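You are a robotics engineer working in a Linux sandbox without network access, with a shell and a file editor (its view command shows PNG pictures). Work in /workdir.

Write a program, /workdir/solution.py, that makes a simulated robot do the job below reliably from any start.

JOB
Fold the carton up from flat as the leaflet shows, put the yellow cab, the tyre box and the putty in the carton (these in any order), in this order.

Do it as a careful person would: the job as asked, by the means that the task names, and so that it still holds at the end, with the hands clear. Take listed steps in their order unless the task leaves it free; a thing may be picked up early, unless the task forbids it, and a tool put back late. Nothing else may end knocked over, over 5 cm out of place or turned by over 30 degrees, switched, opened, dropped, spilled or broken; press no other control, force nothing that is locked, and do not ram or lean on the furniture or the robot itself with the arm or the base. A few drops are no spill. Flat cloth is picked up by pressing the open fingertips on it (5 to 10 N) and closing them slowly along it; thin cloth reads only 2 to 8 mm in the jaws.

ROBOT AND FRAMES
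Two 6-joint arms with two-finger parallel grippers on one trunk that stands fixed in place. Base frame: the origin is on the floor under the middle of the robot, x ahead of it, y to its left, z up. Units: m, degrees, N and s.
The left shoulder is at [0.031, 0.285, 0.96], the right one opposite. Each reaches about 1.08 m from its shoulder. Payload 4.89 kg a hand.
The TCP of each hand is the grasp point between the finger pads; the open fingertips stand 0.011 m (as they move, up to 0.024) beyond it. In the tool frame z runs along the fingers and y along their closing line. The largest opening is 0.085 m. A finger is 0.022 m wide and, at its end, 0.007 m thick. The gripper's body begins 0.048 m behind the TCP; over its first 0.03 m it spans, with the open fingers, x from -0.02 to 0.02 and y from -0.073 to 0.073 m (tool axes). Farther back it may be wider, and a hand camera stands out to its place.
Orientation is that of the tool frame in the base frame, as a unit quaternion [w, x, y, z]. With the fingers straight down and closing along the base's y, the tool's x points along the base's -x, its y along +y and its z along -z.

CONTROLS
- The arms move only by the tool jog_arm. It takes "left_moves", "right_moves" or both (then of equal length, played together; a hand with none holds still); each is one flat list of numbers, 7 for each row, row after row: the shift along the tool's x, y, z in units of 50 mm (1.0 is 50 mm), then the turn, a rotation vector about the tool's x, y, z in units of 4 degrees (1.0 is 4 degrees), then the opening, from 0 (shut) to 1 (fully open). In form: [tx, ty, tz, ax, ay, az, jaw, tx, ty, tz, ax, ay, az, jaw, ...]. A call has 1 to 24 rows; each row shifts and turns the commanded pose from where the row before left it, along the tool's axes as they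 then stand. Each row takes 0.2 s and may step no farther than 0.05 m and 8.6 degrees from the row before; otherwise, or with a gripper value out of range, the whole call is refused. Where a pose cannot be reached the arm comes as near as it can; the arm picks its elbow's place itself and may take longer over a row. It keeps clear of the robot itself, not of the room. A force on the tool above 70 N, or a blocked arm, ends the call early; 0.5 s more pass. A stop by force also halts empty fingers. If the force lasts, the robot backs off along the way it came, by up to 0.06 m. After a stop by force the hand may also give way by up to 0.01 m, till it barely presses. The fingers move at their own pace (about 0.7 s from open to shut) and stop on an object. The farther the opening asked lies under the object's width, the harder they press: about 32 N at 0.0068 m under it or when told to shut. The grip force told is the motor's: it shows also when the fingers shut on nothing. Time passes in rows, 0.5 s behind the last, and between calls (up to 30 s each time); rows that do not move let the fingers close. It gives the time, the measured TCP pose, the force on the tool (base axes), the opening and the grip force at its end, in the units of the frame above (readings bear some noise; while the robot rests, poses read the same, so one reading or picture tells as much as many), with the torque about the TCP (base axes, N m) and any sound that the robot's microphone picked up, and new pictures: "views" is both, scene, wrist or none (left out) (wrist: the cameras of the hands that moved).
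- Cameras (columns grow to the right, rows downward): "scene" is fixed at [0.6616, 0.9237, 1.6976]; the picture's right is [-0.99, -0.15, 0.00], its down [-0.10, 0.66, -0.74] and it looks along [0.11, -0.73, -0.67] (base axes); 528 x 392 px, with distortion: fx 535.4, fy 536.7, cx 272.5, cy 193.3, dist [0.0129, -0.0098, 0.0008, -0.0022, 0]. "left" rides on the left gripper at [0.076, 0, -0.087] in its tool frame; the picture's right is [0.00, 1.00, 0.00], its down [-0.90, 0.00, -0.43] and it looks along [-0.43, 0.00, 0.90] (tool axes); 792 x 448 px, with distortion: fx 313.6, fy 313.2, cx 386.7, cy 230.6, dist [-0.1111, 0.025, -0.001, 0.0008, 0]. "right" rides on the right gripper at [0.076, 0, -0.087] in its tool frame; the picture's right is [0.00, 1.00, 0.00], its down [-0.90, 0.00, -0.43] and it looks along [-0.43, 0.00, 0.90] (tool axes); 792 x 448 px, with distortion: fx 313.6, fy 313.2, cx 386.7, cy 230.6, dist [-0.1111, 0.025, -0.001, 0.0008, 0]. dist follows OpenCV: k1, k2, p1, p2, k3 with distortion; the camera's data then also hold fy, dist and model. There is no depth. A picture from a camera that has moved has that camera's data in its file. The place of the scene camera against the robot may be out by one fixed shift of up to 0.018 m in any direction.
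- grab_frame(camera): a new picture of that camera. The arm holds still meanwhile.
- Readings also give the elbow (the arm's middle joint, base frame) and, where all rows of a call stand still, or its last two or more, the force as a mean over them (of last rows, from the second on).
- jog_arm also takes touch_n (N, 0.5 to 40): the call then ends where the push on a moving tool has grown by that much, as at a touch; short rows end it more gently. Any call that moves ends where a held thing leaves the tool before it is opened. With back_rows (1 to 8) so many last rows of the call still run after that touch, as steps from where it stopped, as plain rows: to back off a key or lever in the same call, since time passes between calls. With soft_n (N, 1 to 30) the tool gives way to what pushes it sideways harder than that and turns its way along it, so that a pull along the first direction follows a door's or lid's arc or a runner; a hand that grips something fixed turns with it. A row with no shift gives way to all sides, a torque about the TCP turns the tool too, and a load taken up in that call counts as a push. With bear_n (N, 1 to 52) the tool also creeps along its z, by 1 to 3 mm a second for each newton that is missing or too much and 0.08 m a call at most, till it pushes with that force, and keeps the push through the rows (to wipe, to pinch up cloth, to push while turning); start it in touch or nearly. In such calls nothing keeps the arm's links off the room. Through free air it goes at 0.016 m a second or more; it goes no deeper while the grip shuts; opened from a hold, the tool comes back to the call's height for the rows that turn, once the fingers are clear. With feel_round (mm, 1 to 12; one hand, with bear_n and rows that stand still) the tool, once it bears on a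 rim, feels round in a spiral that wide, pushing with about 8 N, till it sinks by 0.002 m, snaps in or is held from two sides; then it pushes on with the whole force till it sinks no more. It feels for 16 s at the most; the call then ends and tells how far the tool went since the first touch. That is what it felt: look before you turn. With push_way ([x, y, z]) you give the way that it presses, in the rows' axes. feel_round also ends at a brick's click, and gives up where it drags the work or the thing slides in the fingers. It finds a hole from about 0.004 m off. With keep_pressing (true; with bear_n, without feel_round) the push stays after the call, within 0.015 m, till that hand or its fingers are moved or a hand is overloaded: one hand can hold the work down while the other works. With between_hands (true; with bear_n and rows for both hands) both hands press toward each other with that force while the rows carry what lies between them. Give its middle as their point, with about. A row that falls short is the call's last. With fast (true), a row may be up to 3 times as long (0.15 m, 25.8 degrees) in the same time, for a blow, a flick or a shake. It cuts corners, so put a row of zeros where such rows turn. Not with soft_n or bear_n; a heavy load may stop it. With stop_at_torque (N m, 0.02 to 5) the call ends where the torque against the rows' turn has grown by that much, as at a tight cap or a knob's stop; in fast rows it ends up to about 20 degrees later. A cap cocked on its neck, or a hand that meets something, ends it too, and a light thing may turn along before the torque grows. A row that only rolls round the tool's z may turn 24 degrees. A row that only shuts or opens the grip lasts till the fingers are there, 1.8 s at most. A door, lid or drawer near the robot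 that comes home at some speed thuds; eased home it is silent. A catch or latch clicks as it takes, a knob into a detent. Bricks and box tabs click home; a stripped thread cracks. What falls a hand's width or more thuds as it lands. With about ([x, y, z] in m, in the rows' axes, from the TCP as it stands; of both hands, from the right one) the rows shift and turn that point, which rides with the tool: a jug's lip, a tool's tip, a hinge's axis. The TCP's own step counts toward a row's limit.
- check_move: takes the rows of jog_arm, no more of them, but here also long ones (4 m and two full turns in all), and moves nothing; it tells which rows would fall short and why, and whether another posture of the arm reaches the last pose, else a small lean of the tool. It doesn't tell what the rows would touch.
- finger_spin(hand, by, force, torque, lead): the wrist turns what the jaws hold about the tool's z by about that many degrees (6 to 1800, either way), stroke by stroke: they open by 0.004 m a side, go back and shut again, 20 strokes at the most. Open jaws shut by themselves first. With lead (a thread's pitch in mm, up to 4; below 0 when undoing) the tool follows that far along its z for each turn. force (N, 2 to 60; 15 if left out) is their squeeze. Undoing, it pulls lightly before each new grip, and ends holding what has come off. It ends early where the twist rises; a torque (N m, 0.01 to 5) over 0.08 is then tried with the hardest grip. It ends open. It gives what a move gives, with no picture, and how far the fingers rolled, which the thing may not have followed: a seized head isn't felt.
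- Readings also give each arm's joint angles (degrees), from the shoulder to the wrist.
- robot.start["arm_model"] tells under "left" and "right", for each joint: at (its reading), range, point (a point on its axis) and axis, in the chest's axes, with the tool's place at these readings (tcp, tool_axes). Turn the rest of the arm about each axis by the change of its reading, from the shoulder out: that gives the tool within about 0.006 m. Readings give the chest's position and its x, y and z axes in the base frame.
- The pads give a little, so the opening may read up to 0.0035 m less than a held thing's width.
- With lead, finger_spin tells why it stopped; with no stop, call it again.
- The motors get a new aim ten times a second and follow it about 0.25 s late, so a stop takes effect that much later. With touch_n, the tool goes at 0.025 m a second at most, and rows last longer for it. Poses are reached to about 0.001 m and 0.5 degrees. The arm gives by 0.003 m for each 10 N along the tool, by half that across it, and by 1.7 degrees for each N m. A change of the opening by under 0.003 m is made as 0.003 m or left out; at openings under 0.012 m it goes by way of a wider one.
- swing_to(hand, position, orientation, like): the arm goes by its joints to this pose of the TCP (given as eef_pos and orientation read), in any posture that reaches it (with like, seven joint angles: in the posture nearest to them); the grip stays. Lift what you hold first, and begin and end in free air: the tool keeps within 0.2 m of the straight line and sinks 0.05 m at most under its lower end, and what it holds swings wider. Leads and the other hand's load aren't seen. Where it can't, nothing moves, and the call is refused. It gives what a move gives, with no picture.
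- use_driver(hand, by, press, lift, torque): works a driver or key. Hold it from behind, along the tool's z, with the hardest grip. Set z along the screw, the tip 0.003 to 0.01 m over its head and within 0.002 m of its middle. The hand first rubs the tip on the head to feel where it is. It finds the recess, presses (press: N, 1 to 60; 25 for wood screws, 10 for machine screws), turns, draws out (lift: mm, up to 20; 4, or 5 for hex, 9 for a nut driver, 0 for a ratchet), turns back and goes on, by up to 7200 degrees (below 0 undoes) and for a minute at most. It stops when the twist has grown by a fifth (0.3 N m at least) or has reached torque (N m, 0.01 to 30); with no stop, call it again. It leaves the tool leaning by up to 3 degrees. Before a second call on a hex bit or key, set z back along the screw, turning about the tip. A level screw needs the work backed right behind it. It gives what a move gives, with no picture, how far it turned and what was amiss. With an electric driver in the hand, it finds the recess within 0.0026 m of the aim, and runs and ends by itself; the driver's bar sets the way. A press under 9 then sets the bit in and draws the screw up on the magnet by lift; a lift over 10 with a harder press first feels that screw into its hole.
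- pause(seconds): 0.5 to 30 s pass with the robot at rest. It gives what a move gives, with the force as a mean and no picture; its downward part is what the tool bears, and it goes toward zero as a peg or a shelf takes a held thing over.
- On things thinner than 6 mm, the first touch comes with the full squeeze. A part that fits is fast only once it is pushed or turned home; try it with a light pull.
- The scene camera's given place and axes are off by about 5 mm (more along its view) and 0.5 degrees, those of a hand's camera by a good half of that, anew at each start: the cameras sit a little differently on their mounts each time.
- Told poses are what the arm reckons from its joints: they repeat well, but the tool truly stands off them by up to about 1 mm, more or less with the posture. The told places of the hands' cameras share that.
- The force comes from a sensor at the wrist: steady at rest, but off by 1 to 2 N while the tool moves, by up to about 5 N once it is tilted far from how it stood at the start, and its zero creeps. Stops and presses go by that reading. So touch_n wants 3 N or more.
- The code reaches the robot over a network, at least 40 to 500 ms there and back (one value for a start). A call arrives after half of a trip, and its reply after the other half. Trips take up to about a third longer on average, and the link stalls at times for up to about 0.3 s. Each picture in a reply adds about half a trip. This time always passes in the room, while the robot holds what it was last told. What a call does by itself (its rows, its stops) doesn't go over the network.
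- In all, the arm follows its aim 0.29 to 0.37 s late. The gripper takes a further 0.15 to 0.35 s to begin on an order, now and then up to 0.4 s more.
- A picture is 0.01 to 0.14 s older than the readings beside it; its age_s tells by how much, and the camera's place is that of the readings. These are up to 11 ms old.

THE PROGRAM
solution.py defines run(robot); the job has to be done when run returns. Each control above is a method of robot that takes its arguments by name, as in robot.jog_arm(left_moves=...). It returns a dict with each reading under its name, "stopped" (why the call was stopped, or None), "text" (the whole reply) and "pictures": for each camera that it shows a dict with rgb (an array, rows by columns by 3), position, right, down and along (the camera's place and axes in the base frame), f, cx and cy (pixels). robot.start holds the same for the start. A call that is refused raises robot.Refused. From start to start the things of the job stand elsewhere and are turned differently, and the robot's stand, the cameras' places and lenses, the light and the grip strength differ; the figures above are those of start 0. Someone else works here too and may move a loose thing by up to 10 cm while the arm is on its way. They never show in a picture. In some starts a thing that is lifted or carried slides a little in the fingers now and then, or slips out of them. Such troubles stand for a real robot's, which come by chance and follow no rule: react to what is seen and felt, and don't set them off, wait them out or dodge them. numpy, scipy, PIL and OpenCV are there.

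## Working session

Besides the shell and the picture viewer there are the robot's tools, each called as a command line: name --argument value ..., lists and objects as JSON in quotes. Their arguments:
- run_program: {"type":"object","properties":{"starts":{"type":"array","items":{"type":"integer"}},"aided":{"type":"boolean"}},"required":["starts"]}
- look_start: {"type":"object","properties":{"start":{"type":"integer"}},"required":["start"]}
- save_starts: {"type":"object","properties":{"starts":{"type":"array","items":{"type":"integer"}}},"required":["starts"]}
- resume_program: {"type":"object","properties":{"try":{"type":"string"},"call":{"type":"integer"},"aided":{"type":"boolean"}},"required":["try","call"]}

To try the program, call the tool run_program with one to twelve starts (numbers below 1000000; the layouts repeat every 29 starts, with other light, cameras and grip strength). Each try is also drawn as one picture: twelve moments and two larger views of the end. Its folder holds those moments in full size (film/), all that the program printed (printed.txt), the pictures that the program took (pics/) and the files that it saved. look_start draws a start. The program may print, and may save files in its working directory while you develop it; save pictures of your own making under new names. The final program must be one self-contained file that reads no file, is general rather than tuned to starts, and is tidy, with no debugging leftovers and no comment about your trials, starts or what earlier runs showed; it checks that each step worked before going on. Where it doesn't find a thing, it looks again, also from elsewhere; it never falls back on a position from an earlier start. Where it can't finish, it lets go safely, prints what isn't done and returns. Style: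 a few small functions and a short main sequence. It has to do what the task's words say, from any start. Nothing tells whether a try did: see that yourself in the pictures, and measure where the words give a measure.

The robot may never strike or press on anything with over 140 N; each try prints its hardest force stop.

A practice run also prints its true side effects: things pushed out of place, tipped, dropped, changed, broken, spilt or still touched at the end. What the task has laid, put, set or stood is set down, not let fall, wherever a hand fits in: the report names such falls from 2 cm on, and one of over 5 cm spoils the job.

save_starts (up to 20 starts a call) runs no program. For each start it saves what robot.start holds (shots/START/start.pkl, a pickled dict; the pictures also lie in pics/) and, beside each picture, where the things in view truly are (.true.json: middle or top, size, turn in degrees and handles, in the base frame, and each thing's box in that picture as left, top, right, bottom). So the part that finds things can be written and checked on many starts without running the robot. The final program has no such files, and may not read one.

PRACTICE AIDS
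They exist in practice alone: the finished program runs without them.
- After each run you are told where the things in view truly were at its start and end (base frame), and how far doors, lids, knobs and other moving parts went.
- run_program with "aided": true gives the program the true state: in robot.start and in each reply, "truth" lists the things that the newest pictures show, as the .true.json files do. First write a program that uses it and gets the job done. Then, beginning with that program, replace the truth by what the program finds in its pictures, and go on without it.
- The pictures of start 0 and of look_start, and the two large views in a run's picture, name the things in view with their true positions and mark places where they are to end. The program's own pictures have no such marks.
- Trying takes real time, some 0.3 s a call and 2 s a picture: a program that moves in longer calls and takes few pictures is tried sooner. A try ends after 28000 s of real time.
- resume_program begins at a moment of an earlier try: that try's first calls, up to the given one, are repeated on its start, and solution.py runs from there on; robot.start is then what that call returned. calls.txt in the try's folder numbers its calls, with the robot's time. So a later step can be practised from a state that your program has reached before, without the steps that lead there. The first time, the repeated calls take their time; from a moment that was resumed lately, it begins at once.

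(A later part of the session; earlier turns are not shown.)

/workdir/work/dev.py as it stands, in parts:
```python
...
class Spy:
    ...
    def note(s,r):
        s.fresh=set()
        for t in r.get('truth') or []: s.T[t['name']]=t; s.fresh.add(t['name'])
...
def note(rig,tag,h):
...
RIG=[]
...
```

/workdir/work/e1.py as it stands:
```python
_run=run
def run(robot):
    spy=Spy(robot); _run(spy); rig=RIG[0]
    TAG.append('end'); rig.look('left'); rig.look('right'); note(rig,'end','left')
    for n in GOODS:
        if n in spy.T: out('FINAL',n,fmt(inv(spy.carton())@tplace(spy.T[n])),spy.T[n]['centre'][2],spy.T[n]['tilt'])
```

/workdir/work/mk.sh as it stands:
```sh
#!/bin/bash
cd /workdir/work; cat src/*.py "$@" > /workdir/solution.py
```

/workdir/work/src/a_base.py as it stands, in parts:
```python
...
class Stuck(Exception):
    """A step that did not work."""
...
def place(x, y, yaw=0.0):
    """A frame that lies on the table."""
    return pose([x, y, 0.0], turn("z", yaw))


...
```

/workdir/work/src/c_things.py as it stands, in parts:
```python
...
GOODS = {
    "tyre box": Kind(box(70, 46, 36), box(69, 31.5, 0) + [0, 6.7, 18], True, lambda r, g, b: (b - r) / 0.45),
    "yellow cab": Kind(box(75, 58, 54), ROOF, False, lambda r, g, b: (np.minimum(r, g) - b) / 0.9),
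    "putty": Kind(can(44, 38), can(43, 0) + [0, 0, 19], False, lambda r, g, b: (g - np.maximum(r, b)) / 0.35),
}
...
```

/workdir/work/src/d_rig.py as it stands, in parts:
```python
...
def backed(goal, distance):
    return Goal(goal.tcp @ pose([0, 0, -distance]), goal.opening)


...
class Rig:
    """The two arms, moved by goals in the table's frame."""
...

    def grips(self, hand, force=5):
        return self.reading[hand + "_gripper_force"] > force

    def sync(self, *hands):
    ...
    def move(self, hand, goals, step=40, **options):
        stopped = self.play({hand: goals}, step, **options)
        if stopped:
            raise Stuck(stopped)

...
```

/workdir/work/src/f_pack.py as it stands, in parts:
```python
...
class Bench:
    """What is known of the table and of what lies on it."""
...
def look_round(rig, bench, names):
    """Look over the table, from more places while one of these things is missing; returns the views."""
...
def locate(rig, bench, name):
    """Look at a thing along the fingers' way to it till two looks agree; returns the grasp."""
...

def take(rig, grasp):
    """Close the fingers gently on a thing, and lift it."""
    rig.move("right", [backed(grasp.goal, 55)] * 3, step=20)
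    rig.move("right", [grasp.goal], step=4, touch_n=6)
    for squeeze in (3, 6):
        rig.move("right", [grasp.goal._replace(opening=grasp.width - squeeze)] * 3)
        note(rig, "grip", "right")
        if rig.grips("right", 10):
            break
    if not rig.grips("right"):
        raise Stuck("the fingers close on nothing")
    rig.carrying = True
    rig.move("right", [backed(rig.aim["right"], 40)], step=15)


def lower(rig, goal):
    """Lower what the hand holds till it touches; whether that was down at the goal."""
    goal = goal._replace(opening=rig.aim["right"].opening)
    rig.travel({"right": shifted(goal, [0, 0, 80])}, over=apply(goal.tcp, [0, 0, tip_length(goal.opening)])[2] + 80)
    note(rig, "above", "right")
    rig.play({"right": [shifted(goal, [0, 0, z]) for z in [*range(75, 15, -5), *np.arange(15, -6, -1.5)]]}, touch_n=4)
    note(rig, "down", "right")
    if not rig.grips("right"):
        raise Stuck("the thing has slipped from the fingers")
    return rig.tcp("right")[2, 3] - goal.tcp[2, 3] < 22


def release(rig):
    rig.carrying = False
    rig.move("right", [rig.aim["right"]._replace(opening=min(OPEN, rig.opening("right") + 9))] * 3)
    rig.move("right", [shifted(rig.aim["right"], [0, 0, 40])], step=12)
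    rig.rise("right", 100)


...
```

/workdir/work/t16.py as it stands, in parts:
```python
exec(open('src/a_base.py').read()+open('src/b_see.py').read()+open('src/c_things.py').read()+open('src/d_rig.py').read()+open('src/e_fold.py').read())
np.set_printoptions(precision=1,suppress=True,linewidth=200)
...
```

resume_program --try "041_start32" --call 321 --aided true

```text
start 32: the program crashed; ended at 634 s after 8 calls; force stops 0; side effects: spares cab was dropped, not set down; spares putty was dropped, not set down; yellow cab was let fall 7 cm into its place; putty was let fall 8 cm into its place; picture: runs/042_start32/film.png
truly, at the start (base frame, m): carton middle [0.801, 0.067, 0.741], turned 107.0 degrees; yellow cab middle [0.911, -0.25, 0.767], turned -10.0 degrees; carton inside top [0.797, 0.066, 0.743], turned 107.0 degrees; tyre box middle [0.796, -0.278, 0.758], turned 152.0 degrees; putty middle [0.691, -0.154, 0.759], turned 59.0 degrees; carton right back ear middle [0.669, 0.167, 0.741], turned to 0.0 degrees (shut 90.0, open 0.0); carton back wall middle [0.707, 0.038, 0.741], turned to 0.0 degrees (shut 90.0, open 0.0); carton right outer wall middle [0.759, 0.201, 0.741], turned to 0.0 degrees (shut 90.0, open 0.0); carton right wall top middle [0.749, 0.234, 0.741], turned to 0.0 degrees (shut 90.0, open 0.0); carton right inner wall middle [0.739, 0.267, 0.741], turned to 0.0 degrees (shut 90.0, open 0.0); carton left back ear middle [0.748, -0.09, 0.741], turned to 0.0 degrees (shut 90.0, open 0.0)
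truly, at the end (base frame, m): carton middle [0.68, 0.147, 0.741], turned 94.0 degrees; yellow cab middle [0.673, 0.097, 0.78], turned -85.0 degrees; carton inside top [0.676, 0.147, 0.743], turned 94.0 degrees; tyre box middle [0.677, 0.166, 0.766], turned -176.0 degrees; putty middle [0.687, -0.079, 0.759], turned 93.0 degrees; carton left wall top middle [0.688, 0.042, 0.804], turned to 93.4 degrees (shut 90.0, open 0.0); carton left outer wall middle [0.688, 0.039, 0.773], turned to 89.6 degrees (shut 90.0, open 0.0); carton left inner wall middle [0.687, 0.046, 0.773], turned to 85.9 degrees (shut 90.0, open 0.0); carton left back ear middle [0.651, 0.04, 0.772], turned to 89.6 degrees (shut 90.0, open 0.0); carton left front ear middle [0.724, 0.045, 0.772], turned to 89.6 degrees (shut 90.0, open 0.0); carton right wall top middle [0.672, 0.252, 0.805], turned to 89.6 degrees (shut 90.0, open 0.0); carton back wall middle [0.613, 0.142, 0.773], turned to 89.4 degrees (shut 90.0, open 0.0); carton right outer wall middle [0.672, 0.255, 0.773], turned to 89.6 degrees (shut 90.0, open 0.0); carton front wall middle [0.747, 0.152, 0.773], turned to 89.3 degrees (shut 90.0, open 0.0); carton right inner wall middle [0.672, 0.248, 0.774], turned to 89.7 degrees (shut 90.0, open 0.0); carton right back ear middle [0.635, 0.249, 0.772], turned to 89.6 degrees (shut 90.0, open 0.0)
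truly, parts that move: carton right back ear turns from 90 (shut) to 0 (open) degrees: 0 at the start, 0 to 89.6 on the way, 89.6 at the end; carton back wall turns from 90 (shut) to 0 (open) degrees: 0 at the start, 0 to 89.4 on the way, 89.4 at the end; carton right outer wall turns from 90 (shut) to 0 (open) degrees: 0 at the start, 0 to 89.6 on the way, 89.6 at the end; carton right wall top turns from 90 (shut) to 0 (open) degrees: 0 at the start, 0 to 89.6 on the way, 89.6 at the end; carton right inner wall turns from 90 (shut) to 0 (open) degrees: 0 at the start, 0 to 89.7 on the way, 89.7 at the end; carton left back ear turns from 90 (shut) to 0 (open) degrees: 0 at the start, 0 to 89.6 on the way, 89.6 at the end; carton left wall top turns from 90 (shut) to 0 (open) degrees: 93.6 at the start, 93.4 to 93.6 on the way, 93.4 at the end; carton left inner wall turns from 90 (shut) to 0 (open) degrees: 85.8 at the start, 85.8 to 85.9 on the way, 85.9 at the end
Traceback (most recent call last):
  File "solution.py", line 1239, in run
    rig.jog({hand:rows[i:i+2]}); rig.look(hand); note(rig,f'above {i}',hand)
    ~~~~~~~^^^^^^^^^^^^^^^^^^^^
  File "solution.py", line 476, in jog
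    self.reading = self.robot.jog_arm(views="none", **options)
                   ~~~~~~~~~~~~~~~~~~^^^^^^^^^^^^^^^^^^^^^^^^^
  File "solution.py", line 1160, in call
    r=f(**kw); s.n+=1; s.note(r)
Refused: row 1 steps farther than a row can; nothing moved
```

```bash
cd /workdir/runs; cut -c1-200 042_start32/log.txt; grep -B2 -A1 "grip:.* g 4[01]" 0*/log.txt | grep -E "STOP|grip" | cut -c1-170
```

```text
[1] above start: tip [ -11.9 -299.5   56.6] F [-1.4  1.5 -1.3] w 42.3 g 41.6 putty in hand [-1.1  0.2 20.9] tilt 0 
13
[3] above 0: tip [ -13.2 -299.5  100.9] F [-1.   1.2 -1.6] w 42.3 g 41.4 putty in hand [-1.3  0.2 21.2] tilt 0 
   [4] STOP stopped in row 2 (right hand): the held thing left the tool; the commanded pose is now the measured one
   [4] heard: thud
[5] above 2: tip [ -10.7 -227.   100.4] F [-0.6  1.5 -0.8] w 41.1 g 0.0 
   [6] STOP stopped in row 1 (right hand): the held thing left the tool; the commanded pose is now the measured one
[7] above 4: tip [  -9.9 -197.7  100.1] F [-1.7  0.3 -0.5] w 40.8 g 0.1 
034_start28/log.txt-   [304] STOP stopped in row 3 (right hand): the held thing left the tool; the commanded pose is now the measured one
034_start28/log.txt:[305] grip: tip [ 169.8 -139.3   17.3] F [0.7 0.5 0.3] w 42.4 g 41.4 putty in hand [-2.  -0.1 20.6] tilt 0 
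034_start28/log.txt-   [307] STOP stopped in row 4 (right hand): the held thing left the tool; the commanded pose is now the measured one
039_start34/log.txt:[281] grip: tip [ 105.3 -251.8   17.1] F [-0.9 -0.1  0.9] w 42.7 g 41.0 putty in hand [-2.4 -0.1 20.4] tilt 0 
041_start32/log.txt-   [103] STOP stopped in row 3 (right hand): the held thing left the tool; the commanded pose is now the measured one
041_start32/log.txt:[104] grip: tip [ -12.7 -299.2   17.8] F [-0.4  1.   2.4] w 42.3 g 41.8 putty in hand [-0.8  0.1 21.1] tilt 0 
041_start32/log.txt-   [106] STOP stopped in row 13 (right hand): the held thing left the tool; the commanded pose is now the measured one
```

```bash
cd /workdir/work; sed -n '/^\[30[0-9]\]/,/^\[31[2-9]\]/p' ../runs/034_start28/log.txt | head -12 | cut -c1-160; cat > e3.py <<'E'
def run(robot):
    spy=Spy(robot); rig=Rig(spy); RIG[:]=[rig]; hand='right'
    bench=Bench.__new__(Bench); bench.edge=place(699.6,168.4,0.1); bench.carton=place(814,167,4); bench.folded=False; bench.things={}
    look_round(rig,bench,GOODS)
    for name in GOODS:
        grasp=locate(rig,bench,name)
        rig.move("right", [backed(grasp.goal, 55)] * 3, step=20)
        rig.move("right", [grasp.goal], step=4, touch_n=6)
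        for sq in (6,9,12,grasp.width):
            rig.move("right", [grasp.goal._replace(opening=grasp.width - sq)] * 5); note(rig,f'grip {name} {sq}',hand)
        rig.move("right", [rig.aim[hand]] * 20); note(rig,f'grip {name} held',hand)
        release(rig)
E
./mk.sh dev.py e3.py
```

```text
[301] t=603.9 seen putty (667.1,-53.8,-3.2) h38 d1.4 err [2.7 1. ] 0 tilt 0
   [304] STOP stopped in row 3 (right hand): the held thing left the tool; the commanded pose is now the measured one
[305] grip: tip [ 169.8 -139.3   17.3] F [0.7 0.5 0.3] w 42.4 g 41.4 putty in hand [-2.  -0.1 20.6] tilt 0 
   [307] STOP stopped in row 4 (right hand): the held thing left the tool; the commanded pose is now the measured one
[307] TROUBLE stopped in row 4 (right hand): the held thing left the tool; the commanded pose is now the measured one: tip [ 138.  -100.7   99.3] F [ 1.1  0.4 -
[312] t=624.2 look right (630.6,164.3,-41.8) err (-1.9,0.1,-0.4)
```

resume_program --try "039_start39" --call 20 --aided true

```text
start 39: the program ran to its end; ended at 131 s after 46 calls; force stops 0; side effects: none; picture: runs/043_start39/film.png
truly, at the start (base frame, m): carton middle [0.814, 0.167, 0.741], turned 94.0 degrees; yellow cab middle [1.016, 0.0, 0.767], turned 86.0 degrees; carton inside top [0.81, 0.167, 0.743], turned 94.0 degrees; tyre box middle [0.879, -0.135, 0.758], turned -117.0 degrees; putty middle [0.992, -0.267, 0.759], turned -104.0 degrees; carton left back ear middle [0.726, 0.026, 0.741], turned to 0.0 degrees (shut 90.0, open 0.0); carton left inner wall middle [0.828, -0.042, 0.741], turned to 0.0 degrees (shut 90.0, open 0.0); carton back wall middle [0.716, 0.161, 0.741], turned to -0.0 degrees (shut 90.0, open 0.0); carton right back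 ear middle [0.708, 0.295, 0.741], turned to 0.0 degrees (shut 90.0, open 0.0); carton left wall top middle [0.825, -0.007, 0.741], turned to 0.0 degrees (shut 90.0, open 0.0); carton left outer wall middle [0.823, 0.027, 0.741], turned to 0.0 degrees (shut 90.0, open 0.0); carton right outer wall middle [0.805, 0.307, 0.741], turned to 0.0 degrees (shut 90.0, open 0.0); carton right wall top middle [0.802, 0.342, 0.741], turned to 0.0 degrees (shut 90.0, open 0.0)
truly, at the end (base frame, m): carton middle [0.814, 0.167, 0.741], turned 94.0 degrees; yellow cab middle [1.016, 0.001, 0.767], turned 86.0 degrees; carton inside top [0.81, 0.167, 0.743], turned 94.0 degrees; tyre box middle [0.879, -0.135, 0.758], turned -117.0 degrees; putty middle [0.992, -0.265, 0.759], turned -104.0 degrees; carton left inner wall middle [0.828, -0.042, 0.741], turned to 0.0 degrees (shut 90.0, open 0.0); carton left wall top middle [0.825, -0.007, 0.741], turned to 0.0 degrees (shut 90.0, open 0.0); carton left front ear middle [0.919, 0.039, 0.741], turned to 0.0 degrees (shut 90.0, open 0.0); carton right back ear middle [0.708, 0.295, 0.741], turned to 0.0 degrees (shut 90.0, open 0.0); carton left outer wall middle [0.823, 0.027, 0.741], turned to 0.0 degrees (shut 90.0, open 0.0); carton right inner wall middle [0.8, 0.376, 0.741], turned to 0.0 degrees (shut 90.0, open 0.0); carton right wall top middle [0.802, 0.342, 0.741], turned to 0.0 degrees (shut 90.0, open 0.0); carton right outer wall middle [0.805, 0.307, 0.741], turned to 0.0 degrees (shut 90.0, open 0.0); carton left back ear middle [0.726, 0.026, 0.741], turned to 0.0 degrees (shut 90.0, open 0.0); carton back wall middle [0.716, 0.161, 0.741], turned to -0.0 degrees (shut 90.0, open 0.0); carton right front ear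 middle [0.902, 0.308, 0.741], turned to 0.0 degrees (shut 90.0, open 0.0)
truly, parts that move: carton left back ear turns from 90 (shut) to 0 (open) degrees: 0 at the start, 0 to 0 on the way, 0 at the end; carton left inner wall turns from 90 (shut) to 0 (open) degrees: 0 at the start, 0 to 0 on the way, 0 at the end; carton back wall turns from 90 (shut) to 0 (open) degrees: -0 at the start, -0 to -0 on the way, -0 at the end; carton right back ear turns from 90 (shut) to 0 (open) degrees: 0 at the start, 0 to 0 on the way, 0 at the end; carton left wall top turns from 90 (shut) to 0 (open) degrees: 0 at the start, 0 to 0 on the way, 0 at the end; carton left outer wall turns from 90 (shut) to 0 (open) degrees: 0 at the start, 0 to 0 on the way, 0 at the end; carton right outer wall turns from 90 (shut) to 0 (open) degrees: 0 at the start, 0 to 0 on the way, 0 at the end; carton right wall top turns from 90 (shut) to 0 (open) degrees: 0 at the start, 0 to 0 on the way, 0 at the end
```

```bash
cd /workdir/runs; grep -E "grip|STOP|heard" 043_start39/log.txt | sed -E 's/tip \[[^]]*\] F \[[^]]*\]//' | cut -c1-130
```

```text
[11] grip tyre box 6:  w 45.3 g 18.5 tyre box in hand [ 0.2 -0.6 16.9] tilt 0 
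[12] grip tyre box 9:  w 44.9 g 33.5 tyre box in hand [ 0.2 -0.6 17. ] tilt 0 
[13] grip tyre box 12:  w 44.4 g 42.3 tyre box in hand [ 0.2 -0.6 17.1] tilt 0 
[14] grip tyre box 46.0:  w 44.4 g 42.2 tyre box in hand [ 0.2 -0.6 17.1] tilt 0 
[15] grip tyre box held:  w 44.4 g 41.8 tyre box in hand [ 0.2 -0.6 17.1] tilt 0 
[25] grip yellow cab 6:  w 74.7 g 21.8 yellow cab in hand [-5.  -0.4 21.1] tilt 0 
[26] grip yellow cab 9:  w 74.7 g 34.9 yellow cab in hand [-5.  -1.4 21.2] tilt 0 
[27] grip yellow cab 12:  w 74.7 g 44.7 yellow cab in hand [-5.1 -0.4 21.2] tilt 0 
[28] grip yellow cab 75.0:  w 74.7 g 44.2 yellow cab in hand [-5.1 -0.4 21.2] tilt 0 
[29] grip yellow cab held:  w 74.7 g 43.9 yellow cab in hand [-5.1 -0.3 21.2] tilt 0 
[39] grip putty 6:  w 43.2 g 19.8 putty in hand [-3.2 -0.4 21. ] tilt 0 
[40] grip putty 9:  w 43.2 g 33.9 putty in hand [-3.3 -0.4 21.1] tilt 0 
[41] grip putty 12:  w 43.2 g 44.4 putty in hand [-3.3 -0.4 21.1] tilt 0 
[42] grip putty 44.0:  w 43.2 g 44.2 putty in hand [-3.3 -0.4 21.1] tilt 0 
[43] grip putty held:  w 43.2 g 43.9 putty in hand [-3.3 -0.4 21.1] tilt 0 
```

```bash
cd /workdir/work; python3 - <<'E'
def sub(f,a,b):
    s=open(f).read(); assert s.count(a)==1,(f,a,s.count(a)); open(f,'w').write(s.replace(a,b))
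sub('src/d_rig.py','''    def grips(self, hand, force=5):
        return self.reading[hand + "_gripper_force"] > force
''','''    def grips(self, hand):
        return self.reading[hand + "_gripper_force"] > 6
''')
s=open('src/f_pack.py').read()
a=s.index('def take('); b=s.index('def lower(')
s=s[:a]+'''def take(rig, grasp):
    """Close the fingers on a thing, firmly but not with all their force, and lift it."""
    rig.move("right", [backed(grasp.goal, 55)] * 3, step=20)
    rig.move("right", [grasp.goal], step=4, touch_n=6)
    for opening in grasp.width - np.array([6, 10, 16]):
        rig.move("right", [grasp.goal._replace(opening=opening)] * 4)
        note(rig, "grip", "right")
        if rig.grips("right") and rig.opening("right") > opening + 3:
            rig.carrying = True
            return rig.move("right", [backed(rig.aim["right"], 40)], step=15)
    raise Stuck("the fingers close on nothing")


'''+s[b:]
open('src/f_pack.py','w').write(s)
E
./mk.sh dev.py e1.py
```

```text
(no output)
```

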